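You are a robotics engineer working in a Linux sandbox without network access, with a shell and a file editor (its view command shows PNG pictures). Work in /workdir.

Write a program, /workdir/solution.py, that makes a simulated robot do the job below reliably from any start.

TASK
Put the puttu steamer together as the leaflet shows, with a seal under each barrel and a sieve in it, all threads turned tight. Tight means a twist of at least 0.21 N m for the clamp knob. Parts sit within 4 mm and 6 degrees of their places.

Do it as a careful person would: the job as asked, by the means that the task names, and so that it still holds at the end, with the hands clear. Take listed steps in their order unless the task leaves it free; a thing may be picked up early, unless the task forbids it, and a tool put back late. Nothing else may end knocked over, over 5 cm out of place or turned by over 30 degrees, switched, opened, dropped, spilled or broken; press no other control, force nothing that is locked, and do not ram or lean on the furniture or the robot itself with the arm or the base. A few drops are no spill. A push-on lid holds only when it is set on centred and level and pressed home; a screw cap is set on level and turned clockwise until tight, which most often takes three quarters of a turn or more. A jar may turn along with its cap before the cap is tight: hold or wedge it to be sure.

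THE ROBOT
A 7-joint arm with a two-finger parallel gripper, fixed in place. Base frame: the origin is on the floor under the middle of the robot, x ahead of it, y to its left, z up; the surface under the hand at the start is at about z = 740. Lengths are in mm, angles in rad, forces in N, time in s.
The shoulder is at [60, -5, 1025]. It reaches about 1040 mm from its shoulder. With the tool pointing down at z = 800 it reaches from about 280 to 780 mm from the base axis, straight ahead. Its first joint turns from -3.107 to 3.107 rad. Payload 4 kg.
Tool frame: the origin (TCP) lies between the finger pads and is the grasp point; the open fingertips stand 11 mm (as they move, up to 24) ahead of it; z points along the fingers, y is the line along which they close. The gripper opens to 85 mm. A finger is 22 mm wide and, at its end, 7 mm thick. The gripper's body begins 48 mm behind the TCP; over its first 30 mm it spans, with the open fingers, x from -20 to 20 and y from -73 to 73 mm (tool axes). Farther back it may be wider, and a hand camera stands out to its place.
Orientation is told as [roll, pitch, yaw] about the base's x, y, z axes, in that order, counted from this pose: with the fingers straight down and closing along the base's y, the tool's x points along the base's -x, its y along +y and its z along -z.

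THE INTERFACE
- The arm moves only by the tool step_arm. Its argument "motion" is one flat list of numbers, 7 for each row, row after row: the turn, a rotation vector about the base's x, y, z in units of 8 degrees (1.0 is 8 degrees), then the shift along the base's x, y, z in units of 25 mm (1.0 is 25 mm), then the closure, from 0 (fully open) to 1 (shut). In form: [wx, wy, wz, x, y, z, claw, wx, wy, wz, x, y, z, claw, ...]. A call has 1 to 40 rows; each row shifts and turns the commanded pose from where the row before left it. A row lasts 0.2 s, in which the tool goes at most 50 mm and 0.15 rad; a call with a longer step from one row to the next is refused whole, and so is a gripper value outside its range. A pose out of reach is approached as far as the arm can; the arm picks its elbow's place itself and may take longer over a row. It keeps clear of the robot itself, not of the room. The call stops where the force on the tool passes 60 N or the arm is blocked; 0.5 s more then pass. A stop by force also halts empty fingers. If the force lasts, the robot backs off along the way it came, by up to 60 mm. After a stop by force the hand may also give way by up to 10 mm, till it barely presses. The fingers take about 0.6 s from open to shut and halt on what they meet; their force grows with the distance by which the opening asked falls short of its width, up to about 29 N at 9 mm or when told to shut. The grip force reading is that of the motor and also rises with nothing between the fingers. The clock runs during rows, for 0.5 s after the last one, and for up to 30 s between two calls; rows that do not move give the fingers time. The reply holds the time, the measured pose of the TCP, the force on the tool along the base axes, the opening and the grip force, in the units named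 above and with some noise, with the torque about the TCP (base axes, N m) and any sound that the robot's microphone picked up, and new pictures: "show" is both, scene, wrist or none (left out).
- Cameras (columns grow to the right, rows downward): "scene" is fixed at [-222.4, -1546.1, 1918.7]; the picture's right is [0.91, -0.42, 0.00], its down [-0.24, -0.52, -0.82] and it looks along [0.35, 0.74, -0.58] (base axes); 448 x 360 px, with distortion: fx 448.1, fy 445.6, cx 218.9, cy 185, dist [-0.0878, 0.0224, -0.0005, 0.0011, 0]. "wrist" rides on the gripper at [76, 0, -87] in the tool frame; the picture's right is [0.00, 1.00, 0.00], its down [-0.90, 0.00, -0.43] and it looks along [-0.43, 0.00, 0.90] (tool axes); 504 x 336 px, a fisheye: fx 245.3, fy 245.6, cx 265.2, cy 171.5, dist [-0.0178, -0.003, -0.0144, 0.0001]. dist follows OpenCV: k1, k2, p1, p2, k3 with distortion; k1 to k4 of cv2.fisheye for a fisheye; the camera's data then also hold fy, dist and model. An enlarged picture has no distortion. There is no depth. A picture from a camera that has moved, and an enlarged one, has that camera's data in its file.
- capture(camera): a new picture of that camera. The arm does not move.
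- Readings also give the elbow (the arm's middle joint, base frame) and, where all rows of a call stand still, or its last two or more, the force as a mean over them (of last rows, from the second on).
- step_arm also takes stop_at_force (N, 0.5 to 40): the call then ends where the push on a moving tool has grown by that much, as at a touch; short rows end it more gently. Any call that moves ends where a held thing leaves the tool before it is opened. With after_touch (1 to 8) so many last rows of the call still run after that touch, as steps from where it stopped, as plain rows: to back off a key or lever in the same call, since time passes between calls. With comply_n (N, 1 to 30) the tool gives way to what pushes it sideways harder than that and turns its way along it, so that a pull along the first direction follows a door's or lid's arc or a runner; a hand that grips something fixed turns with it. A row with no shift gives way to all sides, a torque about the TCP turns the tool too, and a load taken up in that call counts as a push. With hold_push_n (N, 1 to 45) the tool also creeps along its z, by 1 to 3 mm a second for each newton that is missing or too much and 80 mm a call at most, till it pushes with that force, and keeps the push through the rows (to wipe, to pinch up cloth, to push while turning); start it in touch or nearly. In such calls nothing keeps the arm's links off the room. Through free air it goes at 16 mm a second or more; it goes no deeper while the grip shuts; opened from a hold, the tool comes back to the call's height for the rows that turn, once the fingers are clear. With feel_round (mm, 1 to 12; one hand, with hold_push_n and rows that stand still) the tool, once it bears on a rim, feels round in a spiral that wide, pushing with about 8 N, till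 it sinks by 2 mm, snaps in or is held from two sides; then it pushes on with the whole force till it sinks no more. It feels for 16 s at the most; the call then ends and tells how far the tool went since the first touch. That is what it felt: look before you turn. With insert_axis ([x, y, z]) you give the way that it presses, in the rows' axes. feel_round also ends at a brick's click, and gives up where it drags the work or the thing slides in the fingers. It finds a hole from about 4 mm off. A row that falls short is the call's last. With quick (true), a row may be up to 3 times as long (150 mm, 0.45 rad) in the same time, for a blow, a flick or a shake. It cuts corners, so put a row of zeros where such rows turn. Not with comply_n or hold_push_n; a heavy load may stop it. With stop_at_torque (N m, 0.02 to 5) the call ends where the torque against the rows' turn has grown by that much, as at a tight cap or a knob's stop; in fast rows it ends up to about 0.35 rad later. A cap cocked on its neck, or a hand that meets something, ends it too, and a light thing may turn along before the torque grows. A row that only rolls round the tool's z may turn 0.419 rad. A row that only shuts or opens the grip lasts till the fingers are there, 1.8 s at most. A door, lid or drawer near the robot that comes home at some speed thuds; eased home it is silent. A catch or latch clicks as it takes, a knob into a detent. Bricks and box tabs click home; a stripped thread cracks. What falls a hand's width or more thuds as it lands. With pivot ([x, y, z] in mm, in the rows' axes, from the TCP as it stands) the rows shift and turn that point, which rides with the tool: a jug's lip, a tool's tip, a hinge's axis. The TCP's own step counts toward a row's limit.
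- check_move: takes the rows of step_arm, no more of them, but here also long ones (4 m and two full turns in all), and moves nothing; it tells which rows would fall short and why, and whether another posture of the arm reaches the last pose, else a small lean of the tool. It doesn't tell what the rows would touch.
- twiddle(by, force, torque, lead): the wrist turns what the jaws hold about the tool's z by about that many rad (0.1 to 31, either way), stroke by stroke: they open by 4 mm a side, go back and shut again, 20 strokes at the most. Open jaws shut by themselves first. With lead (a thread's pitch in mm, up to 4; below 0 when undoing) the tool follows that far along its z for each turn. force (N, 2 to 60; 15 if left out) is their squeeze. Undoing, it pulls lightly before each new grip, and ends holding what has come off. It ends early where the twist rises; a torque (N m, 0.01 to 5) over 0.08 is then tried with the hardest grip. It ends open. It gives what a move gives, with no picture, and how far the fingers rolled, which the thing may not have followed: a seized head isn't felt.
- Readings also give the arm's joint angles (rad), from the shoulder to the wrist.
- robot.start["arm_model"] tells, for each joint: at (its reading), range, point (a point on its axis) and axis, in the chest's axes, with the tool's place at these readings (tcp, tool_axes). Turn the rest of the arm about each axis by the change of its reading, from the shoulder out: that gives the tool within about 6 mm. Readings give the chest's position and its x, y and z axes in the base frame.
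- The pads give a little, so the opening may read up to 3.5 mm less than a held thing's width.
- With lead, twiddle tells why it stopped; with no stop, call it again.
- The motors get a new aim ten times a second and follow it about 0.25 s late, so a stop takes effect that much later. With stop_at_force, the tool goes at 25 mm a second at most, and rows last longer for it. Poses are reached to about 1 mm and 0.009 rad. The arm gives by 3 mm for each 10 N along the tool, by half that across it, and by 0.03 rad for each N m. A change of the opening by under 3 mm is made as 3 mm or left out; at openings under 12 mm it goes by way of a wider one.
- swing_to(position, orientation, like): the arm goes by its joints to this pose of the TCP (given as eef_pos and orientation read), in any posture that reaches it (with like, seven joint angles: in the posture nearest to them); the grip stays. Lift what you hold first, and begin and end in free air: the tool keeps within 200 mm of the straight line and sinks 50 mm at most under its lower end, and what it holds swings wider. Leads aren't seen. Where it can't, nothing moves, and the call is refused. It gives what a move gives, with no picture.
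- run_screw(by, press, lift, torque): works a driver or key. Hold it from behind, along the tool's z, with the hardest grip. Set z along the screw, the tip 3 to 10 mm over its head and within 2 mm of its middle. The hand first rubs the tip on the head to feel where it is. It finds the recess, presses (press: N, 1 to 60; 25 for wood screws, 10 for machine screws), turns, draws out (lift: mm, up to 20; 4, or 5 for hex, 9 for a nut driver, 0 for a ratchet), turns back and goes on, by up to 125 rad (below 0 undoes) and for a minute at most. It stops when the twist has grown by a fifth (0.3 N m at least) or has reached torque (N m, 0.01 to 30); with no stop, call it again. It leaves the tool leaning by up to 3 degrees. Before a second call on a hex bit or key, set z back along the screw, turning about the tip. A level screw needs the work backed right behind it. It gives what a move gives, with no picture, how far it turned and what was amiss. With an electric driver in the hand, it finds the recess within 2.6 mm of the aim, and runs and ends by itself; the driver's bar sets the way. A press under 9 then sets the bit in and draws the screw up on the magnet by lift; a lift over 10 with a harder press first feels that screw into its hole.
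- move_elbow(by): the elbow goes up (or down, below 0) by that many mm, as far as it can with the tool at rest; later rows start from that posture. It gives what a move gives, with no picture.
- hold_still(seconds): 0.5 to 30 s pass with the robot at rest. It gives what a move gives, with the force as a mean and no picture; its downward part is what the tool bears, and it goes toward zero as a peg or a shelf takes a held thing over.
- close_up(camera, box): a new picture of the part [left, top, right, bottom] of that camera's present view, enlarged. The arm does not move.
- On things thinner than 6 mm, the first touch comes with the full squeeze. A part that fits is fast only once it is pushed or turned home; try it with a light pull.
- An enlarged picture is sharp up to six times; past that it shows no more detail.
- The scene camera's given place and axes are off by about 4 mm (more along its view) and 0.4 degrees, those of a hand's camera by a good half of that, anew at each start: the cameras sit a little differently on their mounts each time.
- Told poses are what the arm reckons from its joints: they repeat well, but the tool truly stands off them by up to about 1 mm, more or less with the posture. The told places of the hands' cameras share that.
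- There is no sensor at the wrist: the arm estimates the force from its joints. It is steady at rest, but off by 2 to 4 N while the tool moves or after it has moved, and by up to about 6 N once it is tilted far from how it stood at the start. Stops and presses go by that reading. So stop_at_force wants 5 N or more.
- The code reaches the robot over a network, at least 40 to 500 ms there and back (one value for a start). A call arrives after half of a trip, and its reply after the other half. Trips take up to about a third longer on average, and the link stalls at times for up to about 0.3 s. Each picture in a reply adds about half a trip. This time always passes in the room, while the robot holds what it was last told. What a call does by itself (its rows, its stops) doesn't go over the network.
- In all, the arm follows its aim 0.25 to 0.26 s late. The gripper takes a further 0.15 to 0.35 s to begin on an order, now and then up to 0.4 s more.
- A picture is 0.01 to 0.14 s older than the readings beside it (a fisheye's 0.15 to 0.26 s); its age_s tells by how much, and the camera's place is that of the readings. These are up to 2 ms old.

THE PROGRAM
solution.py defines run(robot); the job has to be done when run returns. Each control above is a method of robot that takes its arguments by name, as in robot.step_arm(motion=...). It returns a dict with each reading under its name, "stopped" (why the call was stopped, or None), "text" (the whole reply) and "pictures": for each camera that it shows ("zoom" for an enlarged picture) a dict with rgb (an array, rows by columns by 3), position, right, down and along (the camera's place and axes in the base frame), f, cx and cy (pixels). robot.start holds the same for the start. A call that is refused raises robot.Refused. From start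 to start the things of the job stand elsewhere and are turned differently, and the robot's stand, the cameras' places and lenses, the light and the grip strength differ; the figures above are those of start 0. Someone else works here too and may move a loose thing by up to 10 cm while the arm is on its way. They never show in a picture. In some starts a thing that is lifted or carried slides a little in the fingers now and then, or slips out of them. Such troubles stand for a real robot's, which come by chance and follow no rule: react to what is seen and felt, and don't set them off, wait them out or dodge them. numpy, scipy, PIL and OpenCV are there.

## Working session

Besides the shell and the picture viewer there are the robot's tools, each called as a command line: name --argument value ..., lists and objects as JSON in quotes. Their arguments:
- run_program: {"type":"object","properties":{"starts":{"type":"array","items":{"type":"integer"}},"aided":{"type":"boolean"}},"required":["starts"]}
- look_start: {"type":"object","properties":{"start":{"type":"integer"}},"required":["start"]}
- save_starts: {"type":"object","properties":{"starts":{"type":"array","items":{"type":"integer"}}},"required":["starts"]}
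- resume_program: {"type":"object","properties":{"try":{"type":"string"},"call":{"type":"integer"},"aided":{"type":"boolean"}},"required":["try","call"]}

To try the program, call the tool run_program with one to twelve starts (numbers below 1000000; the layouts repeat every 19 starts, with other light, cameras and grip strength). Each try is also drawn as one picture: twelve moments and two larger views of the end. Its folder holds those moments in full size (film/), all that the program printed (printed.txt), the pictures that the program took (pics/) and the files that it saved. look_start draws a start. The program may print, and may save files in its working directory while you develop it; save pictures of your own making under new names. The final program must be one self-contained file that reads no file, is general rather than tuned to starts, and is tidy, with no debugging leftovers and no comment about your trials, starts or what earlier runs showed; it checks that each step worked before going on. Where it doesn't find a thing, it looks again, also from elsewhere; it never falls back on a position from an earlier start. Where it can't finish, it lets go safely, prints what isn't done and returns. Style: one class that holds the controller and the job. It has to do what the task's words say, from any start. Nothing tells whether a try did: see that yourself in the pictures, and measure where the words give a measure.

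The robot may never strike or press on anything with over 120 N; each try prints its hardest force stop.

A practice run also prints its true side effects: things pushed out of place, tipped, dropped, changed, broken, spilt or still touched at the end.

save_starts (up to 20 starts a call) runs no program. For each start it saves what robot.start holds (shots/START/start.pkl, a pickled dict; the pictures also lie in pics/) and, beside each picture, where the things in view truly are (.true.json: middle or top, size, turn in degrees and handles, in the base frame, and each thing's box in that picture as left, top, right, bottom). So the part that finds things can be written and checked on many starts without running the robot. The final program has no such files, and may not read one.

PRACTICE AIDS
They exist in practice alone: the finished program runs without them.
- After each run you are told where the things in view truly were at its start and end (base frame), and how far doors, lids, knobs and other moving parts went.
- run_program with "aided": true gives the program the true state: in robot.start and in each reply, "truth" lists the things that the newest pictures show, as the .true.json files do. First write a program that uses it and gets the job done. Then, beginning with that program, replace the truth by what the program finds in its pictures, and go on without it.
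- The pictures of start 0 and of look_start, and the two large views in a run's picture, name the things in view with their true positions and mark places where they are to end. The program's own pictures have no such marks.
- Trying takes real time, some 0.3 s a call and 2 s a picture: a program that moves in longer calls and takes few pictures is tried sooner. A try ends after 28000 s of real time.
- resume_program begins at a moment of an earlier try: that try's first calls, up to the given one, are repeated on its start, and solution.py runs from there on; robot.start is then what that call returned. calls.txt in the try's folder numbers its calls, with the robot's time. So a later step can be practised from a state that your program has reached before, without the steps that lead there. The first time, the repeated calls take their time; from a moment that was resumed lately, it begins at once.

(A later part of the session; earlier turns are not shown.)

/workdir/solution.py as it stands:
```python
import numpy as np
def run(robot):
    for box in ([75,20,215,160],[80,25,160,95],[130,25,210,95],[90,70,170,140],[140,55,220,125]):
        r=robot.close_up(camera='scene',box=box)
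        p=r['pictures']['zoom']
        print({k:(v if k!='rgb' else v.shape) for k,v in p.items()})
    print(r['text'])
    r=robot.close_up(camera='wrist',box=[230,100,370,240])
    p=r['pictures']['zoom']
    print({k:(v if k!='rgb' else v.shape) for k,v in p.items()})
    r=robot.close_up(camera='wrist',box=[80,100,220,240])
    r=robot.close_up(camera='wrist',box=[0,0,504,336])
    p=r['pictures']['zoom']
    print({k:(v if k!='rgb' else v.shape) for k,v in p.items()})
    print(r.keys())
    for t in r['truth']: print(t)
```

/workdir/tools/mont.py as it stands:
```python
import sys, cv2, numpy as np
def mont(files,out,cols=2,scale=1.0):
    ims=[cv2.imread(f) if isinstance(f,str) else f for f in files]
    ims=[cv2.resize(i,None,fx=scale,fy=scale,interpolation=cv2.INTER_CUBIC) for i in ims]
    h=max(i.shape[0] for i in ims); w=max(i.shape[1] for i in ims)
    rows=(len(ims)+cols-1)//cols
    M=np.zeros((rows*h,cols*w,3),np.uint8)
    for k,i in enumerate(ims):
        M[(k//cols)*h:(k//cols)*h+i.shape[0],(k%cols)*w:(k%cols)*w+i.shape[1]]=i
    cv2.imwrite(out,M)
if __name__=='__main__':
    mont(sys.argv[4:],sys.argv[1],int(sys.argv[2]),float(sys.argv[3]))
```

View /workdir/v/a.png

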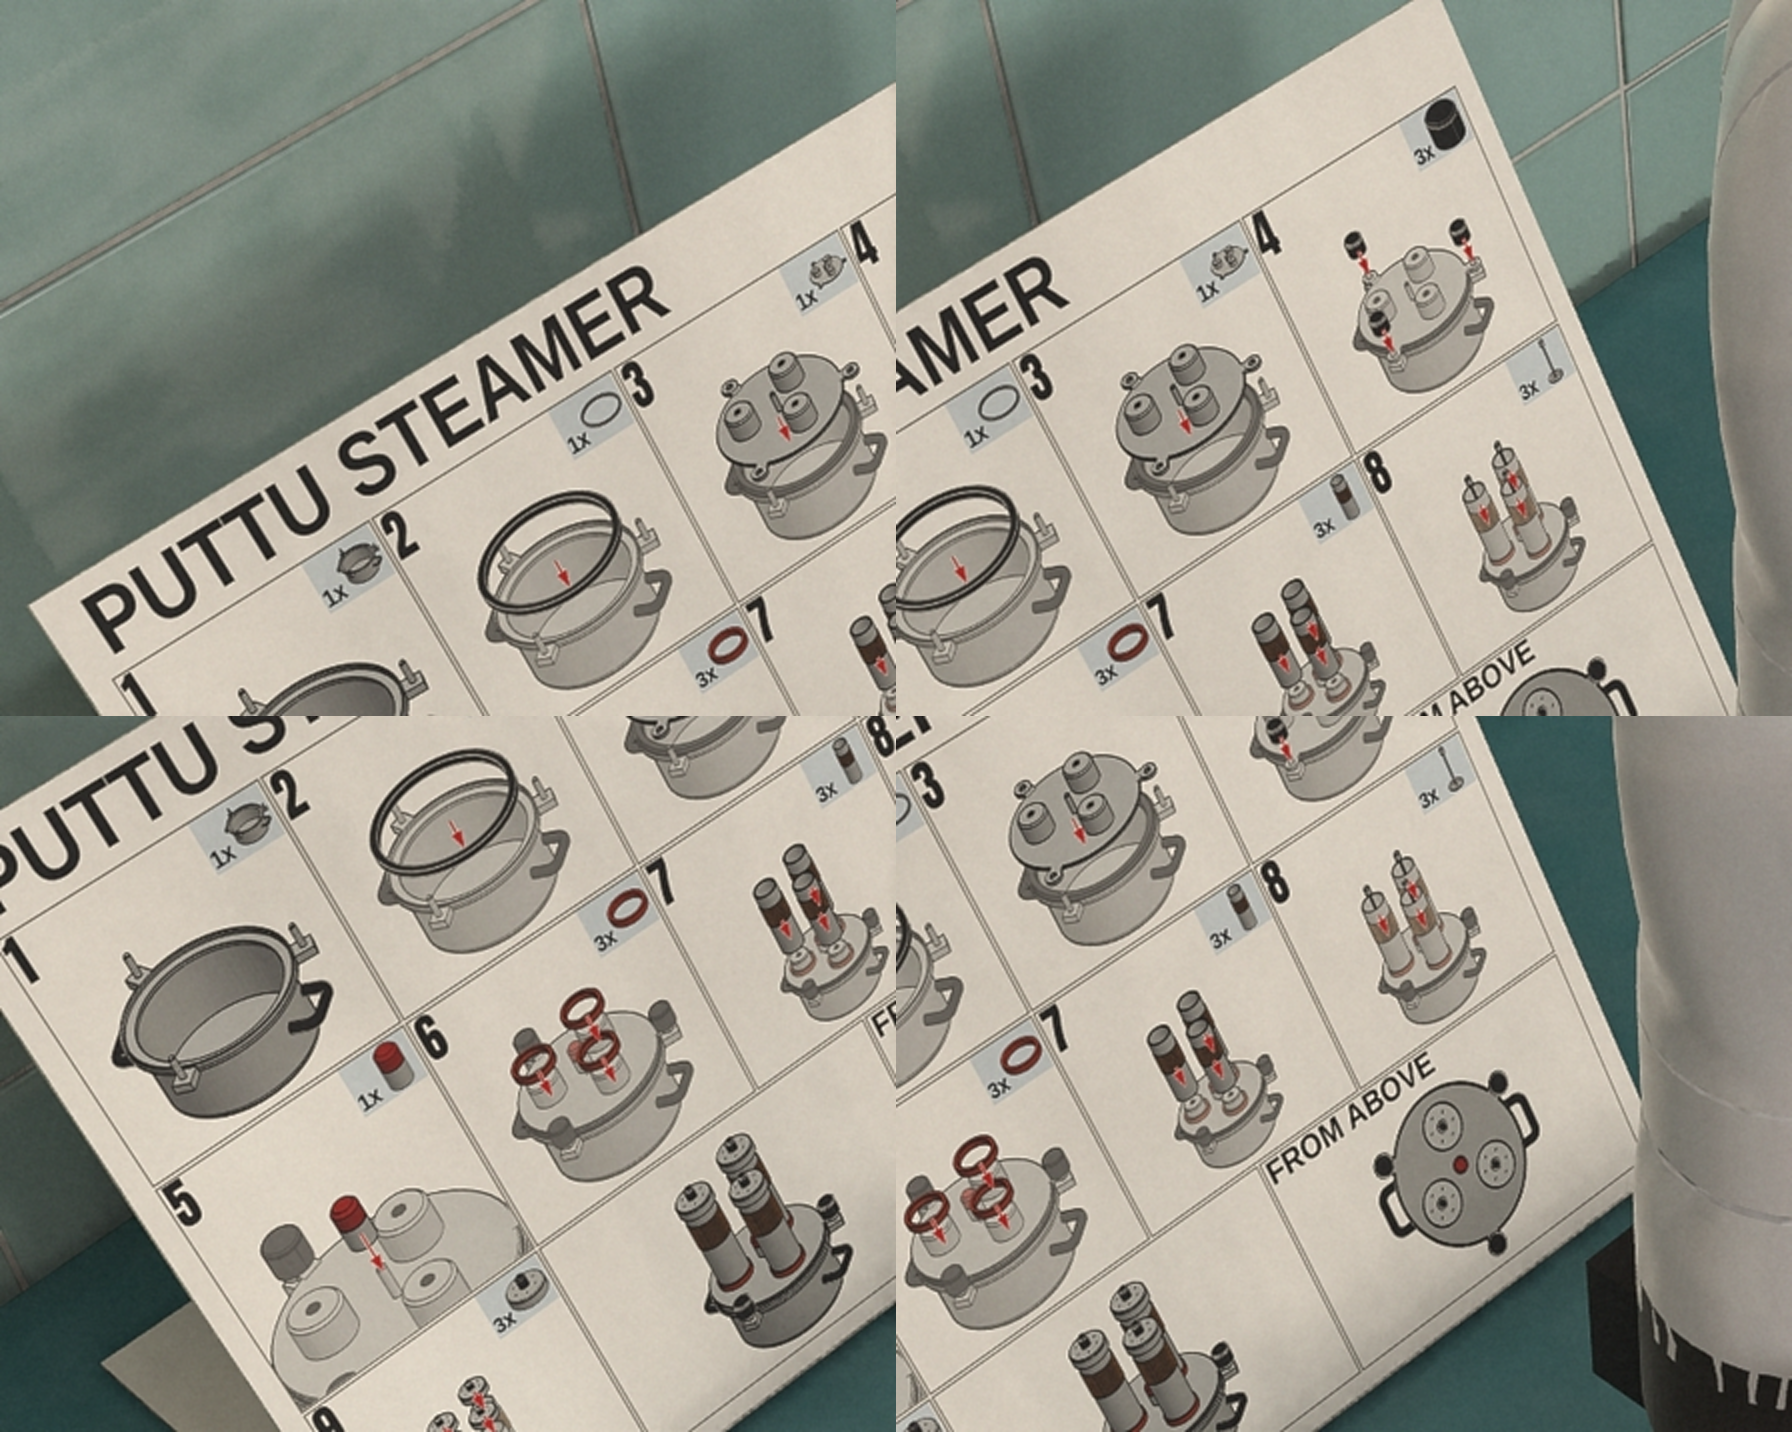

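View /workdir/v/b.png

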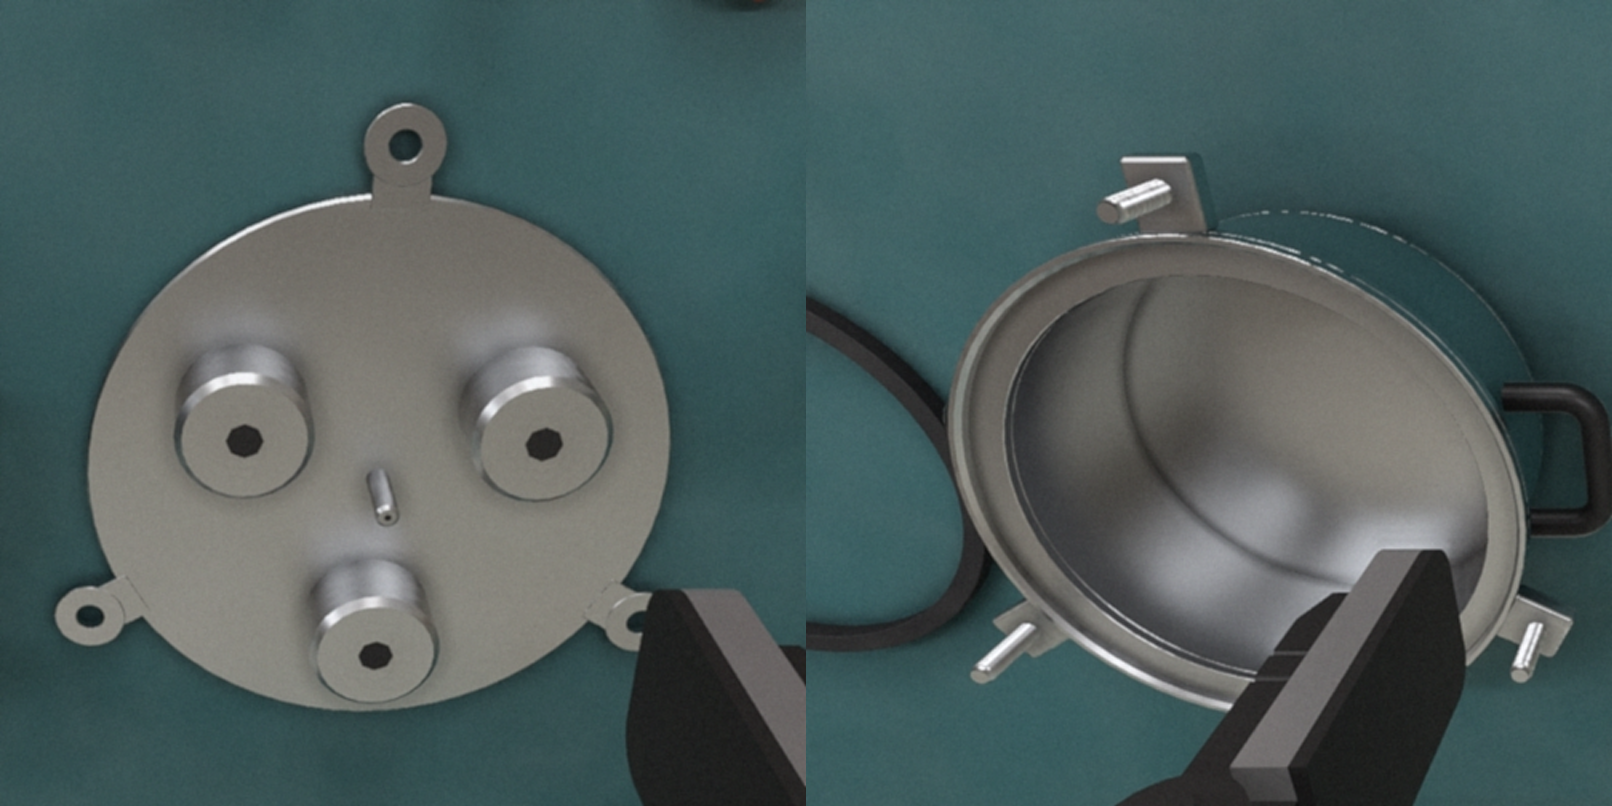

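```bash
cd /workdir; python3 - <<'E'
import json,numpy as np,collections
D=collections.defaultdict(list)
for s in range(19):
    T={}
    for c in ('scene','wrist'):
        for t in json.load(open(f'shots/{s}/pics/000_{c}.true.json'))['things']:
            T[(t['name'],tuple(t['centre']))]=t
    print(s,len(T),collections.Counter(k[0] for k in T).most_common() if len(T)!=16 else '')
    for (n,c),t in T.items():
        D[n].append((round(np.hypot(c[0]-60,c[1])),round(np.degrees(np.arctan2(c[1],c[0]-60))),tuple(t['size']),tuple(t['foot_top_z']),t['tilt']))
for n,v in D.items():
    print(n,set(x[2:] for x in v)); print('  r',sorted(x[0] for x in v)); print('  az',min(x[1] for x in v),max(x[1] for x in v))
E
```

```text
0 16 
1 16 
2 16 
3 16 
4 16 
5 16 
6 16 
7 16 
8 16 
9 16 
10 16 
11 16 
12 16 
13 16 
14 16 
15 16 
16 16 
17 16 
18 16 
boiler gasket {((193.0, 188.0, 9.0), (740.0, 749.0), 0)}
  r [530, 550, 560, 568, 570, 585, 602, 609, 613, 616, 619, 638, 644, 651, 656, 676, 708, 736, 812]
  az -89 -32
nozzle deck {((222.0, 226.0, 30.0), (740.0, 770.0), 0)}
  r [394, 422, 431, 435, 444, 457, 464, 489, 490, 496, 498, 507, 532, 535, 539, 547, 621, 626, 703]
  az -26 30
vent weight {((22.0, 22.0, 32.0), (740.0, 772.0), 0)}
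  r [228, 235, 253, 257, 260, 281, 285, 286, 306, 314, 325, 358, 368, 376, 387, 426, 447, 577, 588]
  az -56 46
nozzle seal {((58.0, 55.0, 9.0), (740.0, 749.0), 0)}
  r [184, 194, 211, 218, 222, 229, 236, 236, 239, 242, 244, 273, 278, 282, 284, 287, 295, 296, 302, 320, 327, 338, 339, 347, 348, 348, 351, 354, 356, 361, 362, 374, 379, 381, 393, 415, 424, 438, 443, 446, 447, 460, 467, 469, 473, 474, 489, 517, 533, 535, 547, 550, 552, 555, 558, 564, 589]
  az -49 62
puttu barrel {((51.0, 52.0, 135.0), (740.0, 875.0), 0)}
  r [293, 374, 421, 436, 454, 461, 469, 471, 471, 479, 495, 510, 514, 518, 519, 536, 537, 556, 562, 568, 568, 572, 585, 587, 605, 617, 622, 624, 626, 628, 629, 633, 635, 637, 639, 650, 651, 654, 668, 676, 680, 683, 686, 692, 698, 701, 702, 709, 715, 727, 732, 735, 756, 775, 798, 834, 835]
  az -33 59
barrel sieve {((44.0, 44.0, 104.0), (740.0, 844.0), 0)}
  r [430, 439, 443, 481, 490, 536, 558, 577, 600, 631, 634, 635, 637, 642, 645, 650, 650, 652, 668, 669, 685, 693, 703, 703, 715, 724, 728, 731, 731, 739, 747, 754, 757, 773, 774, 774, 779, 786, 791, 804, 810, 810, 810, 815, 827, 831, 847, 849, 850, 857, 864, 868, 871, 877, 879, 882, 910]
  az -107 -30
barrel lid {((59.0, 59.0, 31.0), (740.0, 771.0), 0)}
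  r [307, 409, 437, 441, 448, 461, 466, 471, 475, 485, 495, 518, 531, 547, 563, 564, 570, 586, 586, 603, 605, 625, 634, 656, 658, 667, 667, 672, 678, 679, 699, 705, 714, 724, 725, 728, 730, 732, 733, 738, 742, 745, 748, 776, 779, 780, 796, 797, 803, 810, 810, 815, 817, 818, 821, 830, 842]
  az -111 -43
clamp knob {((30.0, 30.0, 22.0), (740.0, 762.0), 0)}
  r [256, 282, 361, 361, 373, 385, 390, 426, 438, 461, 496, 524, 525, 545, 561, 563, 564, 594, 595]
  az -108 -10
```

View /workdir/v/s1.png

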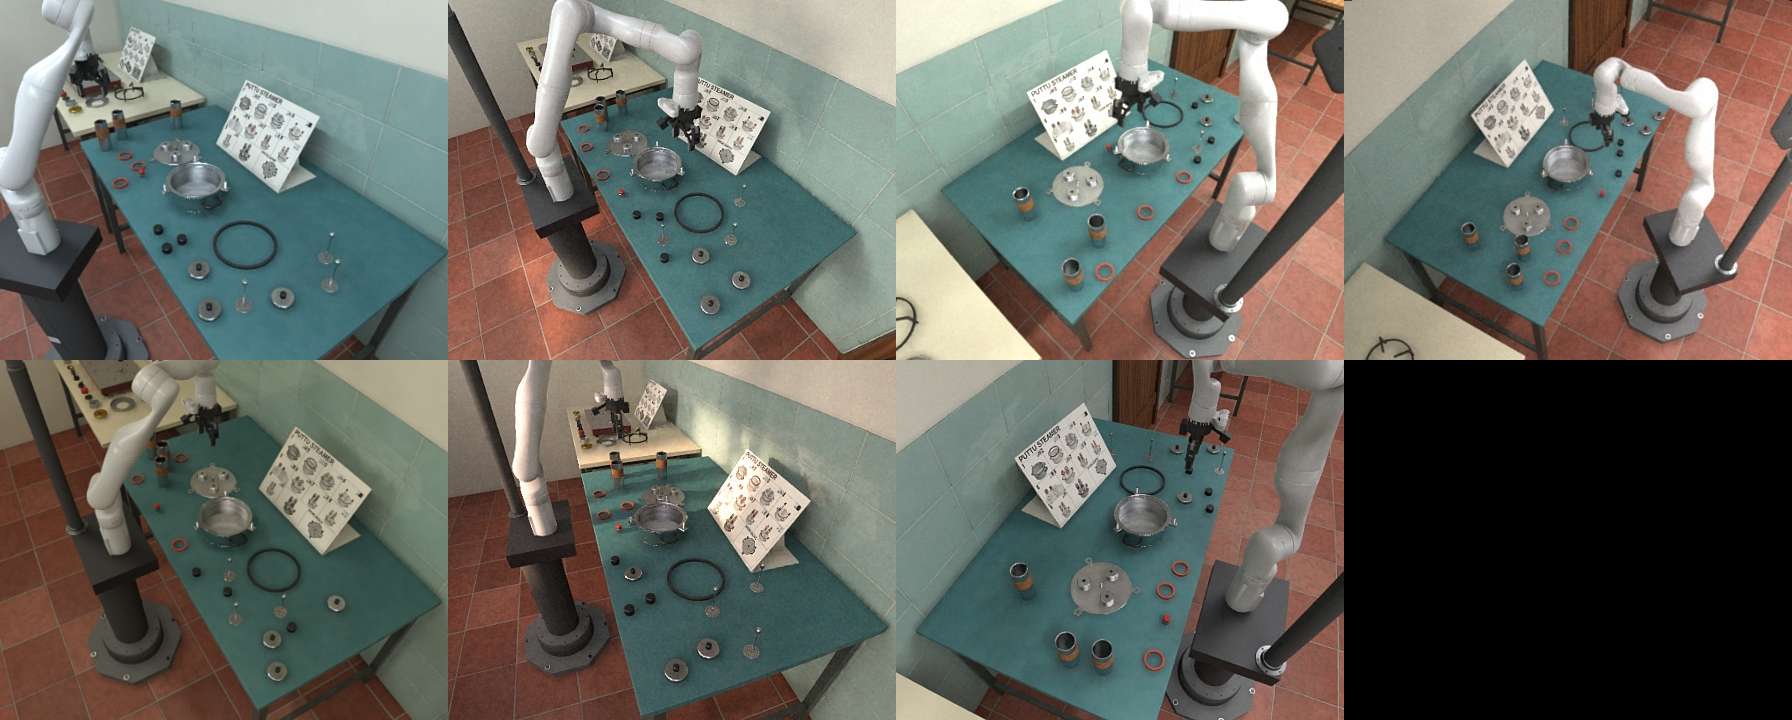

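```bash
cd /workdir; cat > lib0.py <<'E'
import numpy as np, pickle, cv2, os
from scipy.spatial.transform import Rotation as Rot
R0=np.diag([-1.,1.,-1.])
def Rz(a): return Rot.from_rotvec([0,0,a]).as_matrix()
def tool(yaw,lean=0.,lean_az=0.):
    "fingers point along azimuth lean_az by lean"
    ax=np.array([np.sin(lean_az),-np.cos(lean_az),0])
    return Rot.from_rotvec(ax*lean).as_matrix()@Rz(yaw)@R0
class A:
    def __init__(s,robot):
        s.r=robot; s.last=robot.start; s.read(robot.start); s.claw=0.; s.shots=[]
        s.cam=robot.start['pictures'].get('wrist')
    def read(s,r):
        s.last=r
        s.p=np.array(r['eef_pos'],float); s.R=Rot.from_euler('xyz',r['orientation']).as_matrix()@R0
        s.q=np.array(r['joint angles'])
        return r
    def rows(s,p,R,step=40,turn=0.14,claw=None,rv=None):
        d=np.array(p,float)-s.p
        if rv is None: rv=Rot.from_matrix(R@s.R.T).as_rotvec()
        n=int(max(1,np.ceil(np.linalg.norm(d)/step),np.ceil(np.linalg.norm(rv)/turn)))
        c=s.claw if claw is None else claw
        return [list(rv/n/np.radians(8))+list(d/n/25)+[c]]*n
    def go(s,p,R=None,step=40,turn=0.14,claw=None,rv=None,still=0,**kw):
        if claw is not None: s.claw=claw
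        rows=s.rows(p,s.R if R is None else R,step,turn,claw,rv)+[[0]*6+[s.claw]]*still
        for i in range(0,len(rows),40):
            r=s.read(s.r.step_arm(motion=[float(x) for row in rows[i:i+40] for x in row],**kw))
            if r['stopped']: print('STOP',r['stopped']);break
        return r
    def zoom(s,X,half,tag=''):
        c=s.camera()
        v=c[1].T@(np.array(X,float)-c[0])
        th=np.arctan2(np.hypot(v[0],v[1]),v[2]);k=s.cam['dist']
        td=th*(1+k[0]*th**2+k[1]*th**4+k[2]*th**6+k[3]*th**8)
        n=max(np.hypot(v[0],v[1]),1e-9)
        u=s.cam['cx']+s.cam['f']*td*v[0]/n; w=s.cam['cy']+s.cam['fy']*td*v[1]/n
        h=max(42,half/np.linalg.norm(v)*s.cam['f'])
        r=s.r.close_up(camera='wrist',box=[float(x) for x in (max(0,u-h),max(0,w-h),min(504,u+h),min(336,w+h))])
        p=r['pictures']['zoom']; p['tp']=s.p.copy();p['tR']=s.R.copy();p['tag']=tag;p['q']=s.q.copy()
        s.shots.append(p); return p
    def camera(s):
        C=np.array([[0,1,0],[-.9028,0,-.4302],[-.4302,0,.9028]]).T
        return s.p+s.R@np.array([76,0,-87.]), s.R@C
    def aim(s,X,R,dist):
        return np.array(X,float)-R@np.array([-.4302,0,.9028])*dist-R@np.array([76,0,-87.])
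    def save(s,name='shots.pkl'): pickle.dump(s.shots,open(name,'wb'))
E
cat > exp.py <<'E'
def run(robot):
    print(os.getcwd(), os.path.exists('/workdir/lib0.py'))
    a=A(robot)
    T=robot.start['truth']
    D=np.array([560,191,750.]);B=np.array([525,-75,810.])
    def show(r): print(r['text'])
    for yaw in (0.5,1.5,2.5,3.5,4.5,5.5):
        R=tool(yaw)
        y0=np.arctan2(-a.R[1,0],-a.R[0,0])%(2*np.pi) if yaw>1 else 0
        r=a.go(a.aim(D,R,290),R,rv=np.array([0,0,yaw-y0]),still=2)
        print(yaw,a.q,a.p-a.aim(D,R,290))
        a.zoom(D,135,'deck')
    show(r)
    for yaw in (5.5,4.5,3.5,2.5,1.5,0.5):
        R=tool(yaw)
        y0=np.arctan2(-a.R[1,0],-a.R[0,0])%(2*np.pi)
        p=a.aim(B,R,260); p[0]=min(p[0],600)
        r=a.go(p,R,rv=np.array([0,0,yaw-y0]),still=2)
        print(yaw,a.q,a.p-p)
        a.zoom(B,140,'boiler')
    print(robot.check_move(motion=[0,0,0,20,0,0,0]))
    print(robot.check_move(motion=[0,0,-15,0,0,0,0]))
    print(robot.check_move(motion=[0,0,1,0,0,0,0]))
    a.save()
E
cat lib0.py exp.py > solution.py
```

```text
(no output)
```

run_program --starts '[4]' --aided true

```text
start 4: the program ran to its end; ended at 19 s after 27 calls; force stops 0; side effects: none; picture: runs/004_start4/film.png
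truly, at the start (base frame, mm): boiler gasket middle [577.0, -329.0, 744.0], turned 172.0 degrees; nozzle deck middle [560.0, 191.0, 755.0], turned -91.0 degrees; vent weight middle [371.0, 212.0, 756.0], turned 160.0 degrees; nozzle seal middle [369.0, 137.0, 744.0], turned 163.0 degrees; puttu barrel middle [479.0, 375.0, 808.0], turned -70.0 degrees; barrel sieve middle [537.0, -533.0, 792.0], turned -80.0 degrees; barrel lid middle [381.0, -296.0, 756.0], turned 68.0 degrees; nozzle seal middle [388.0, 290.0, 744.0], turned 167.0 degrees; puttu barrel middle [593.0, 441.0, 808.0], turned 10.0 degrees; barrel sieve middle [452.0, -609.0, 792.0], turned -9.0 degrees; barrel lid middle [602.0, -628.0, 756.0], turned 87.0 degrees; nozzle seal middle [373.0, 449.0, 744.0], turned -66.0 degrees; puttu barrel middle [763.0, 327.0, 808.0], turned 39.0 degrees; barrel sieve middle [672.0, -494.0, 792.0], turned 45.0 degrees; barrel lid middle [371.0, -626.0, 756.0], turned 82.0 degrees; clamp knob middle [345.0, -464.0, 751.0], turned -9.0 degrees
truly, at the end (base frame, mm): boiler gasket middle [577.0, -329.0, 744.0], turned 172.0 degrees; nozzle deck middle [560.0, 191.0, 755.0], turned -91.0 degrees; vent weight middle [371.0, 212.0, 756.0], turned 160.0 degrees; nozzle seal middle [369.0, 137.0, 744.0], turned 163.0 degrees; puttu barrel middle [479.0, 375.0, 808.0], turned -70.0 degrees; barrel sieve middle [537.0, -533.0, 792.0], turned -80.0 degrees; barrel lid middle [381.0, -296.0, 756.0], turned 68.0 degrees; nozzle seal middle [388.0, 290.0, 744.0], turned 167.0 degrees; puttu barrel middle [593.0, 441.0, 808.0], turned 10.0 degrees; barrel sieve middle [452.0, -609.0, 792.0], turned -9.0 degrees; barrel lid middle [602.0, -628.0, 756.0], turned 87.0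 degrees; nozzle seal middle [373.0, 449.0, 744.0], turned -66.0 degrees; puttu barrel middle [763.0, 327.0, 808.0], turned 39.0 degrees; barrel sieve middle [672.0, -494.0, 792.0], turned 45.0 degrees; barrel lid middle [371.0, -626.0, 756.0], turned 82.0 degrees; clamp knob middle [345.0, -464.0, 751.0], turned -9.0 degrees
': [345.0, -464.0, 751.0], 'size': [30.0, 30.0, 22.0], 'yaw': -9.0, 'tilt': 0, 'foot_top_z': [740.0, 762.0]}], 'pictures': {}}
{'stopped': None, 'text': 'every row is in reach', 'every row is in reach': '', 'truth': [{'name': 'boiler gasket', 'centre': [577.0, -329.0, 744.0], 'size': [193.0, 188.0, 9.0], 'yaw': 172.0, 'tilt': 0, 'foot_top_z': [740.0, 749.0]}, {'name': 'nozzle deck', 'centre': [560.0, 191.0, 755.0], 'size': [222.0, 226.0, 30.0], 'yaw': -91.0, 'tilt': 0, 'foot_top_z': [740.0, 770.0]}, {'name': 'vent weight', 'centre': [371.0, 212.0, 756.0], 'size': [22.0, 22.0, 32.0], 'yaw': 160.0, 'tilt': 0, 'foot_top_z': [740.0, 772.0]}, {'name': 'nozzle seal', 'centre': [369.0, 137.0, 744.0], 'size': [58.0, 55.0, 9.0], 'yaw': 163.0, 'tilt': 0, 'foot_top_z': [740.0, 749.0]}, {'name': 'puttu barrel', 'centre': [479.0, 375.0, 808.0], 'size': [51.0, 52.0, 135.0], 'yaw': -70.0, 'tilt': 0, 'foot_top_z': [740.0, 875.0]}, {'name': 'barrel sieve', 'centre': [537.0, -533.0, 792.0], 'size': [44.0, 44.0, 104.0], 'yaw': -80.0, 'tilt': 0, 'foot_top_z': [740.0, 844.0]}, {'name': 'barrel lid', 'centre': [381.0, -296.0, 756.0], 'size': [59.0, 59.0, 31.0], 'yaw': 68.0, 'tilt': 0, 'foot_top_z': [740.0, 771.0]}, {'name': 'nozzle seal', 'centre': [388.0, 290.0, 744.0], 'size': [58.0, 55.0, 9.0], 'yaw': 167.0, 'tilt': 0, 'foot_top_z': [740.0, 749.0]}, {'name': 'puttu barrel', 'centre': [593.0, 441.0, 808.0], 'size': [51.0, 52.0, 135.0], 'yaw': 10.0, 'tilt': 0, 'foot_top_z':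 [740.0, 875.0]}, {'name': 'barrel sieve', 'centre': [452.0, -609.0, 792.0], 'size': [44.0, 44.0, 104.0], 'yaw': -9.0, 'tilt': 0, 'foot_top_z': [740.0, 844.0]}, {'name': 'barrel lid', 'centre': [602.0, -628.0, 756.0], 'size': [59.0, 59.0, 31.0], 'yaw': 87.0, 'tilt': 0, 'foot_top_z': [740.0, 771.0]}, {'name': 'nozzle seal', 'centre': [373.0, 449.0, 744.0], 'size': [58.0, 55.0, 9.0], 'yaw': -66.0, 'tilt': 0, 'foot_top_z': [740.0, 749.0]}, {'name': 'puttu barrel', 'centre': [763.0, 327.0, 808.0], 'size': [51.0, 52.0, 135.0], 'yaw': 39.0, 'tilt': 0, 'foot_top_z': [740.0, 875.0]}, {'name': 'barrel sieve', 'centre': [672.0, -494.0, 792.0], 'size': [44.0, 44.0, 104.0], 'yaw': 45.0, 'tilt': 0, 'foot_top_z': [740.0, 844.0]}, {'name': 'barrel lid', 'centre': [371.0, -626.0, 756.0], 'size': [59.0, 59.0, 31.0], 'yaw': 82.0, 'tilt': 0, 'foot_top_z': [740.0, 771.0]}, {'name': 'clamp knob', 'centre': [345.0, -464.0, 751.0], 'size': [30.0, 30.0, 22.0], 'yaw': -9.0, 'tilt': 0, 'foot_top_z': [740.0, 762.0]}], 'pictures': {}}
```

```bash
cd /workdir; ls runs/004_start4; sed "s/'truth'.*//" runs/004_start4/printed.txt | cut -c1-600; python3 tools/mont.py v/a.png 3 1.2 $(ls runs/004_start4/pics/*zoom.png | head -6); python3 tools/mont.py v/b.png 3 1.2 $(ls runs/004_start4/pics/*zoom.png | tail -6)
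```

```text
calls.txt
film
film.png
pics
printed.txt
shots.pkl
solution.py
/workdir/runs/004_start4 True
0.5 [-0.225  0.763 -1.03   1.529  0.675  1.236  2.73 ] [-0.11082945  0.07583041 -0.112     ]
1.5 [-0.241  1.442 -2.037  1.457  1.485  2.049  3.058] [-1.36509955e+01  7.93586056e+00 -1.20000000e-02]
2.5 [-0.239  1.44  -2.035  1.459  1.484  2.047  3.061] [-57.06216041 -10.4196952    0.188     ]
3.5 [-0.239  1.44  -2.037  1.459  1.484  2.047  3.061] [-63.55975516 -56.80348862   0.088     ]
4.5 [-0.244  1.443 -2.039  1.477  1.484  2.04   3.06 ] [-30.27798159 -86.86241348  -0.812     ]
5.5 [-0.243  1.443 -2.039  1.478  1.482  2.04   3.063] [ 13.95332085 -72.90073519  -1.012     ]
clock: 9.4
eef_pos: [539.4, 152.5, 923.8]
orientation: [-0.007, -0.005, 1.206]
ft_force: [0.5, -0.2, 0.3]
torque: [0.2, -0.03, 0.14]
grip_width: 85.1
grip_force: 0.0
joint angles: [-0.243, 1.443, -2.039, 1.478, 1.482, 2.04, 3.063]
elbow: [461.1, -114.1, 1084.1]
out of reach, approached as far as the arm can: row 1 (row 1: joint 6, 7 at its end (1 is at the shoulder); short by 2.0 mm and 0.14 rad)
joints allow a turn about the tool's z of: [6.283, 0.0]
chest position: [-0.1, 0.1, 1024.8]
chest axes: [[1.0, 0.0, 0.0], [0.0, 1.0, 0.0], [0.0, 0.0, 1.0]]
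5.5 [-0.244  1.443 -2.039  1.482  1.48   2.04   3.061] [ 38.70722875 202.00496825 -33.828     ]
4.5 [-0.243  1.44  -2.035  1.492  1.482  2.042  3.061] [  4.142549   192.45359022 -33.828     ]
3.5 [-0.244  1.44  -2.037  1.496  1.478  2.042  3.06 ] [-22.47384515 214.02371972 -33.828     ]
2.5 [-0.25   1.442 -2.039  1.504  1.478  2.039  3.061] [-18.4226009  247.45642331 -33.828     ]
1.5 [-0.271  1.44  -2.042  1.524  1.468  2.039  3.061] [ 10.03607015 253.06219026 -32.828     ]
0.5 [-0.908  1.196 -1.868  1.642  1.187  1.822  2.806] [-0.13690999 -0.21163559  0.072     ]
{'stopped': None, 'text': 'would fall short: row 1 (row 1: joint 6, 7 at its end (1 is at the shoulder); short by 366.0 mm and 0.0 rad; no clear posture reaches the last pose from here)', 'would fall short': 'row 1 (row 1: joint 6, 7 at its end (1 is at the shoulder); short by 366.0 mm and 0.0 rad; no clear posture reaches the last pose from here)', 
{'stopped': None, 'text': 'every row is in reach', 'every row is in reach': '', 
{'stopped': None, 'text': 'every row is in reach', 'every row is in reach': '', 
```

View /workdir/v/a.png

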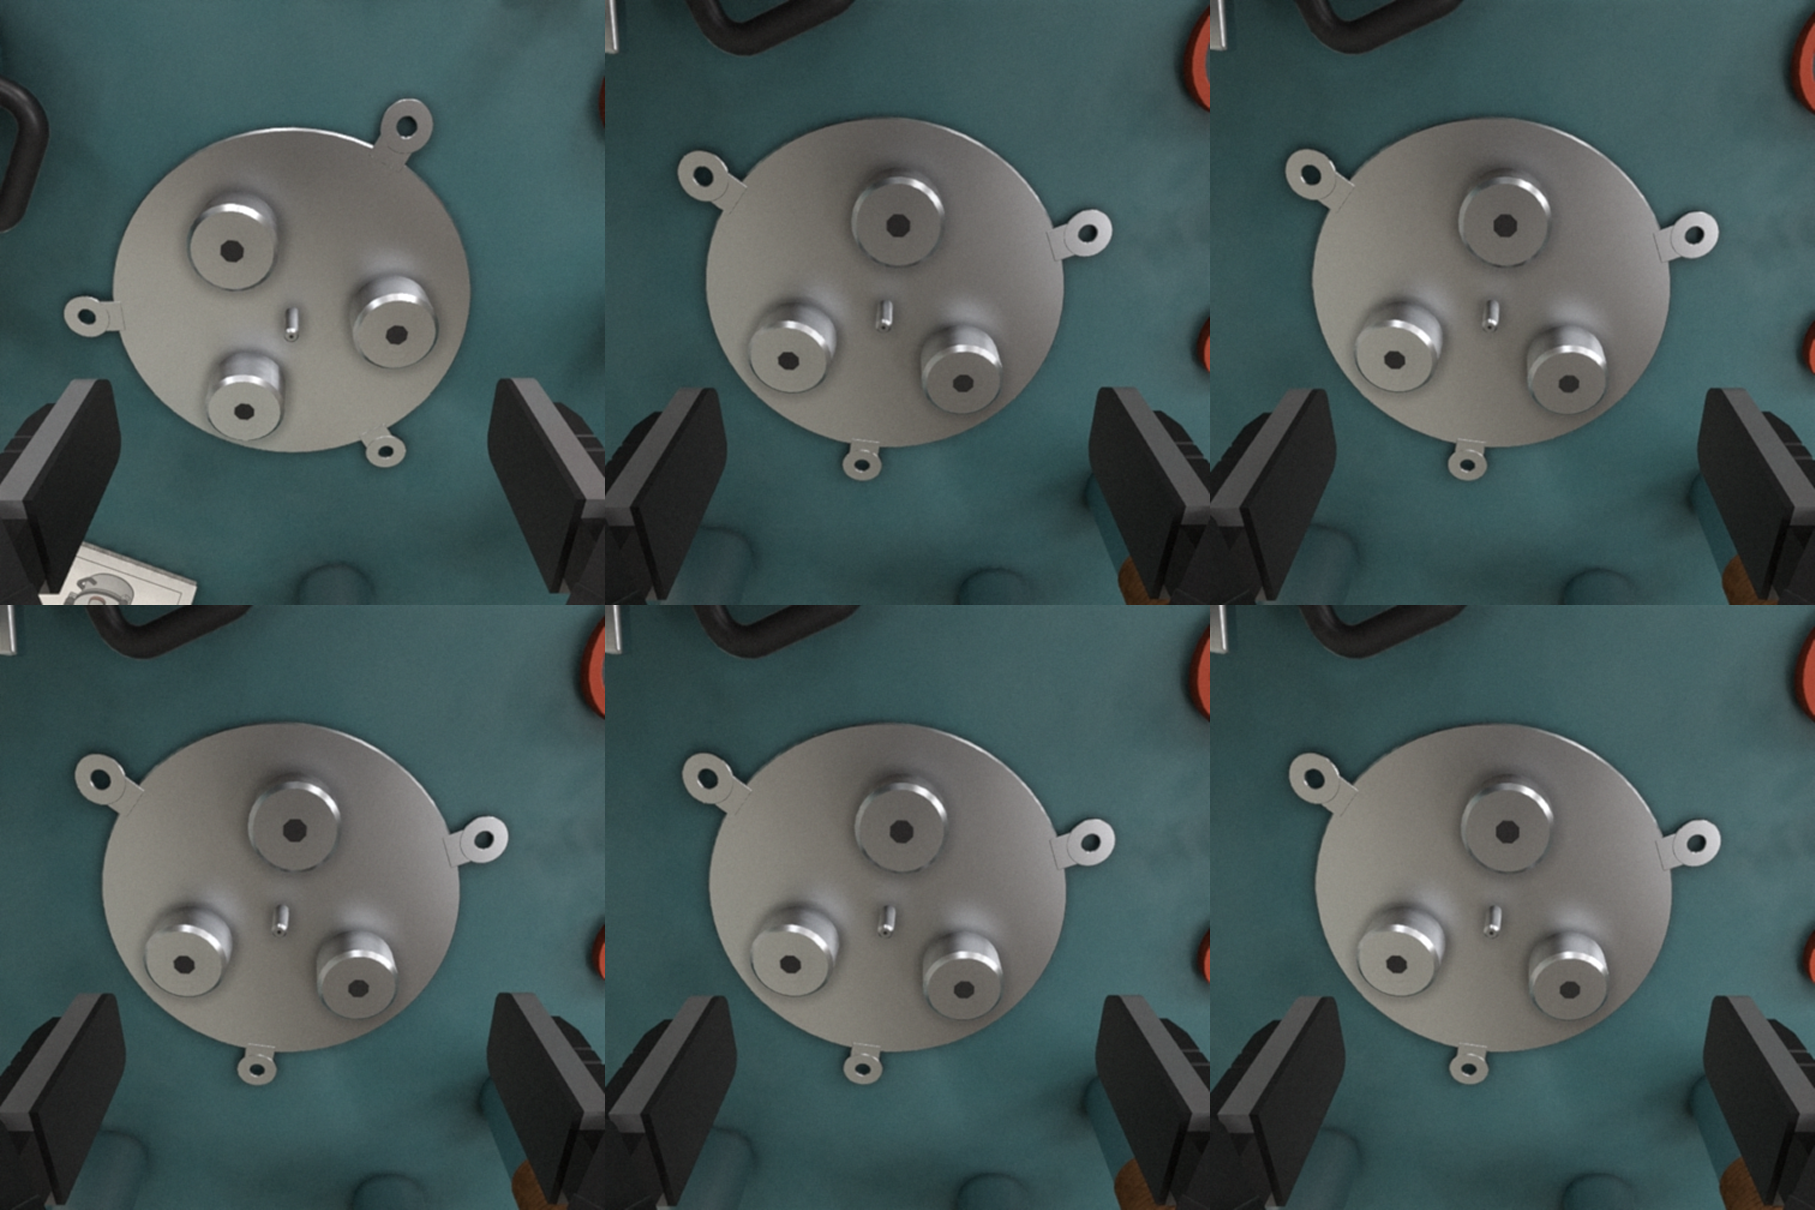

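View /workdir/v/b.png

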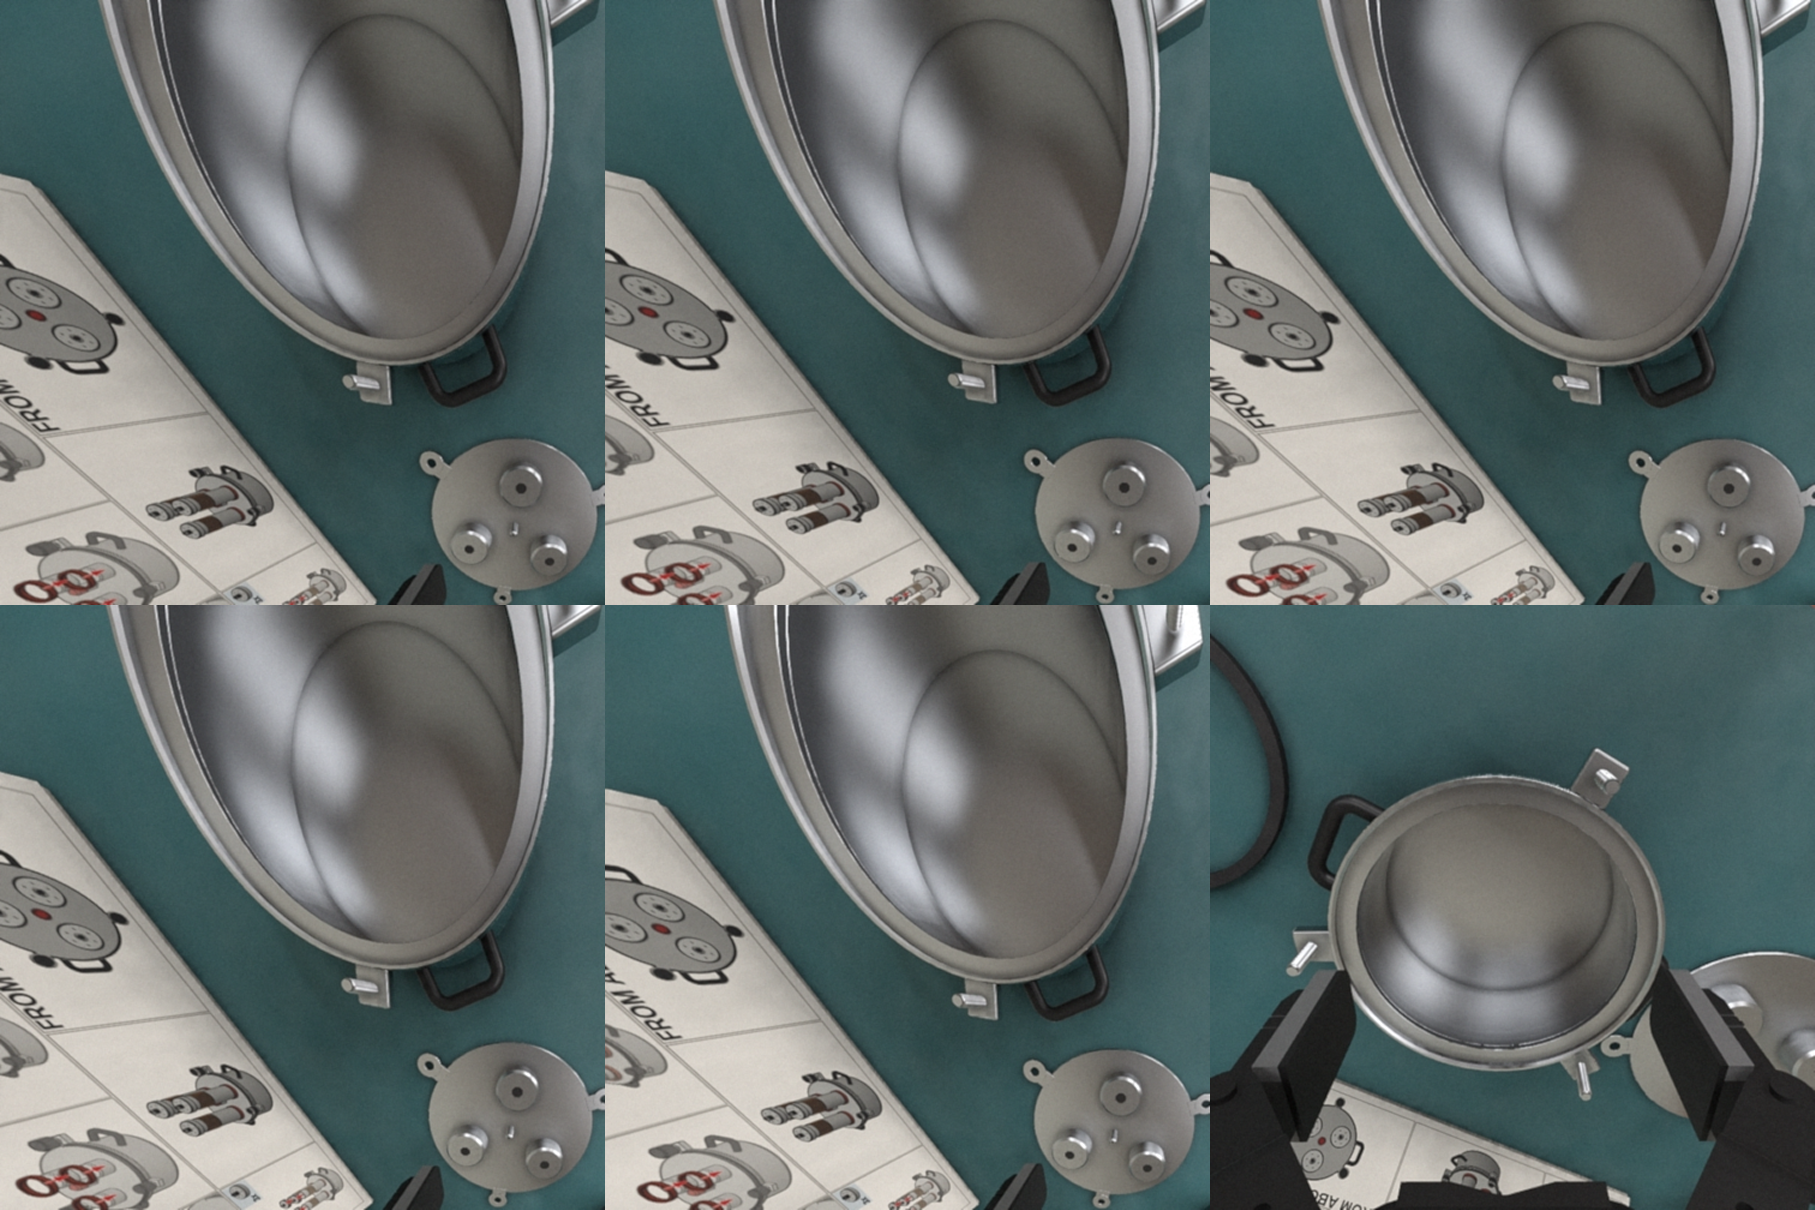

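```bash
cd /workdir; cat > lib0.py <<'E'
import numpy as np, pickle, cv2, os, time
from scipy.spatial.transform import Rotation as Rot
R0=np.diag([-1.,1.,-1.])
SH=np.array([60.,0,1025])
def Rz(a): return Rot.from_rotvec([0,0,a]).as_matrix()
def azim(p): return np.arctan2(p[1]-SH[1],p[0]-SH[0])
def tool(yaw,lean=0.):
    "lean about the closing axis; positive: camera goes up"
    return Rz(yaw)@Rot.from_rotvec([0,lean,0]).as_matrix()@R0
def split(R):
    z=R[:,2]; ax=np.cross([0,0,-1.],z); n=np.linalg.norm(ax)
    t=ax/n*np.arctan2(n,-z[2]) if n>1e-9 else np.zeros(3)
    Y=Rot.from_rotvec(-t).as_matrix()@R@R0
    return t,np.arctan2(Y[1,0],Y[0,0])
class A:
    def __init__(s,robot):
        s.r=robot; s.last=robot.start; s.read(robot.start); s.claw=0.; s.shots=[]
        s.cam=robot.start['pictures'].get('wrist') or dict(f=245.3,fy=245.6,cx=265.2,cy=171.5,dist=[-0.0178,-0.003,-0.0144,0.0001])
    def read(s,r):
        s.last=r
        s.p=np.array(r['eef_pos'],float); s.R=Rot.from_euler('xyz',r['orientation']).as_matrix()@R0
        s.q=np.array(r['joint angles'])
        return r
    def path(s,p,R,step,turn):
        p=np.array(p,float)
        t0,y0=split(s.R);t1,y1=split(R);a0=azim(s.p);a1=azim(p)
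        s0=(y0-a0)%(2*np.pi); s0+=2*np.pi*np.round((s.q[6]+np.pi-s0)/(2*np.pi))
        s1=(y1-a1)%(2*np.pi)
        r0=np.hypot(*(s.p-SH)[:2]);r1=np.hypot(*(p-SH)[:2])
        L=np.hypot(np.hypot(r1-r0,p[2]-s.p[2]),max(r0,r1)*(a1-a0))
        n=int(max(1,np.ceil(L/step),np.ceil(np.hypot(abs(s1+a1-s0-a0),np.linalg.norm(t1-t0))/turn)))
        out=[]
        for u in np.arange(1,n+1)/n:
            a=a0+u*(a1-a0);r=r0+u*(r1-r0)
            P=np.array([SH[0]+r*np.cos(a),SH[1]+r*np.sin(a),s.p[2]+u*(p[2]-s.p[2])])
            out.append((P,Rot.from_rotvec(t0+u*(t1-t0)).as_matrix()@Rz(a+s0+u*(s1-s0))@R0))
        return out
    def go(s,p,R=None,step=40,turn=0.14,claw=None,still=0,**kw):
        if claw is not None: s.claw=claw
        way=s.path(p,s.R if R is None else R,step,turn); way+=[way[-1]]*still
        for i in range(0,len(way),40):
            P,Q=s.p,s.R;rows=[]
            for p1,R1 in way[i:i+40]:
                rows+=list(Rot.from_matrix(R1@Q.T).as_rotvec()/np.radians(8))+list((p1-P)/25)+[s.claw];P,Q=p1,R1
            r=s.read(s.r.step_arm(motion=[float(x) for x in rows],**kw))
            if r['stopped']: print('STOP',r['stopped']);break
            if 'out of reach' in r['text']: print([l for l in r['text'].split('\n') if 'reach' in l])
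        return r
    def pix(s,X):
        c=s.camera()
        v=c[1].T@(np.array(X,float)-c[0])
        th=np.arctan2(np.hypot(v[0],v[1]),v[2]);k=s.cam['dist']
        td=th*(1+k[0]*th**2+k[1]*th**4+k[2]*th**6+k[3]*th**8)
        n=max(np.hypot(v[0],v[1]),1e-9)
        return s.cam['cx']+s.cam['f']*td*v[0]/n, s.cam['cy']+s.cam['fy']*td*v[1]/n,np.linalg.norm(v)
    def zoom(s,X,half,tag=''):
        u,w,d=s.pix(X)
        h=max(30,half/d*s.cam['f'])
        r=s.r.close_up(camera='wrist',box=[float(x) for x in (max(0,u-h),max(0,w-h),min(504,u+h),min(336,w+h))])
        p=r['pictures']['zoom']; p['tp']=s.p.copy();p['tR']=s.R.copy();p['tag']=tag;p['q']=s.q.copy()
        s.shots.append(p); return p
    def camera(s):
        C=np.array([[0,1,0],[-.9028,0,-.4302],[-.4302,0,.9028]]).T
        return s.p+s.R@np.array([76,0,-87.]), s.R@C
    def aim(s,X,R,dist):
        return np.array(X,float)-R@np.array([-.4302,0,.9028])*dist-R@np.array([76,0,-87.])
    def save(s,name='shots.pkl'): pickle.dump(s.shots,open(name,'wb'))
    def say(s,tag=''):
        r=s.last
        print(tag,'t',r['clock'],'p',s.p,'o',r['orientation'],'F',r['ft_force'],'T',r['torque'],'w',r['grip_width'],r['grip_force'],'q',s.q,'el',r['elbow'][2],r['stopped'] or '')
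E
cat > exp.py <<'E'
def run(robot):
    a=A(robot); t0=time.time()
    D=np.array([560,191,750.]);B=np.array([545,-70,820.])
    for psi in (5.8,4.7,3.7,2.6,1.6,0.5):
        R=tool(azim(D)+psi)
        a.go(a.aim(D,R,290),R,still=2); a.say(psi)
        a.zoom(D,130,'deck')
    R=tool(azim(B)+1.0)
    a.go([520,100,1000],R)
    for psi in (1.0,2.0,3.14,4.2,5.3):
        R=tool(azim(B)+psi,0.2)
        a.go(a.aim(B,R,280),R,still=2); a.say(psi)
        a.zoom(B,140,'boiler')
    # low side views
    a.go([450,50,1000],tool(0.1+1.5))
    for tag,X,half,yaw,dist,lean in (('deck',D,120,0.9,260,-0.6),('seal',[369,137,744],40,0.5+3.14,190,0),('weight',[371,212,756],25,0.6+3.14,190,-0.3),
             ('barrel',[479,375,830],90,1.2,270,-0.5),('barreltop',[479,375,875],35,3.9,190,0.44)):
        R=tool(yaw,lean); p=a.aim(X,R,dist)
        a.go([a.p[0],a.p[1],1000]); a.go([p[0],p[1],1000],R); a.go(p,R,still=2); a.say(tag); a.zoom(X,half,tag)
    for tag,X,half,yaw,dist,lean in (('boilerside',B,140,-0.1+0.5,300,-0.6),('lid',[381,-296,756],40,-0.75+5.5,200,-0.55),('lidtop',[381,-296,756],40,-0.75+3.14,200,0.44),
             ('knob',[345,-464,751],22,-1+5.6,180,-0.5),('knobtop',[345,-464,751],22,-1+3.14,180,0.44),('sieve',[452,-609,792],65,-1+5.7,260,-0.6),('sievetop',[452,-609,792],35,-1+3.14,240,0.44),
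             ('gasket',[577,-329,744],110,-0.55+3.14,290,0.3)):
        R=tool(yaw,lean); p=a.aim(X,R,dist)
        a.go([a.p[0],a.p[1],1000]); a.go([p[0],p[1],1000],R); a.go(p,R,still=2); a.say(tag); a.zoom(X,half,tag)
    a.save(); print(time.time()-t0)
E
cat lib0.py exp.py > solution.py
```

```text
(no output)
```

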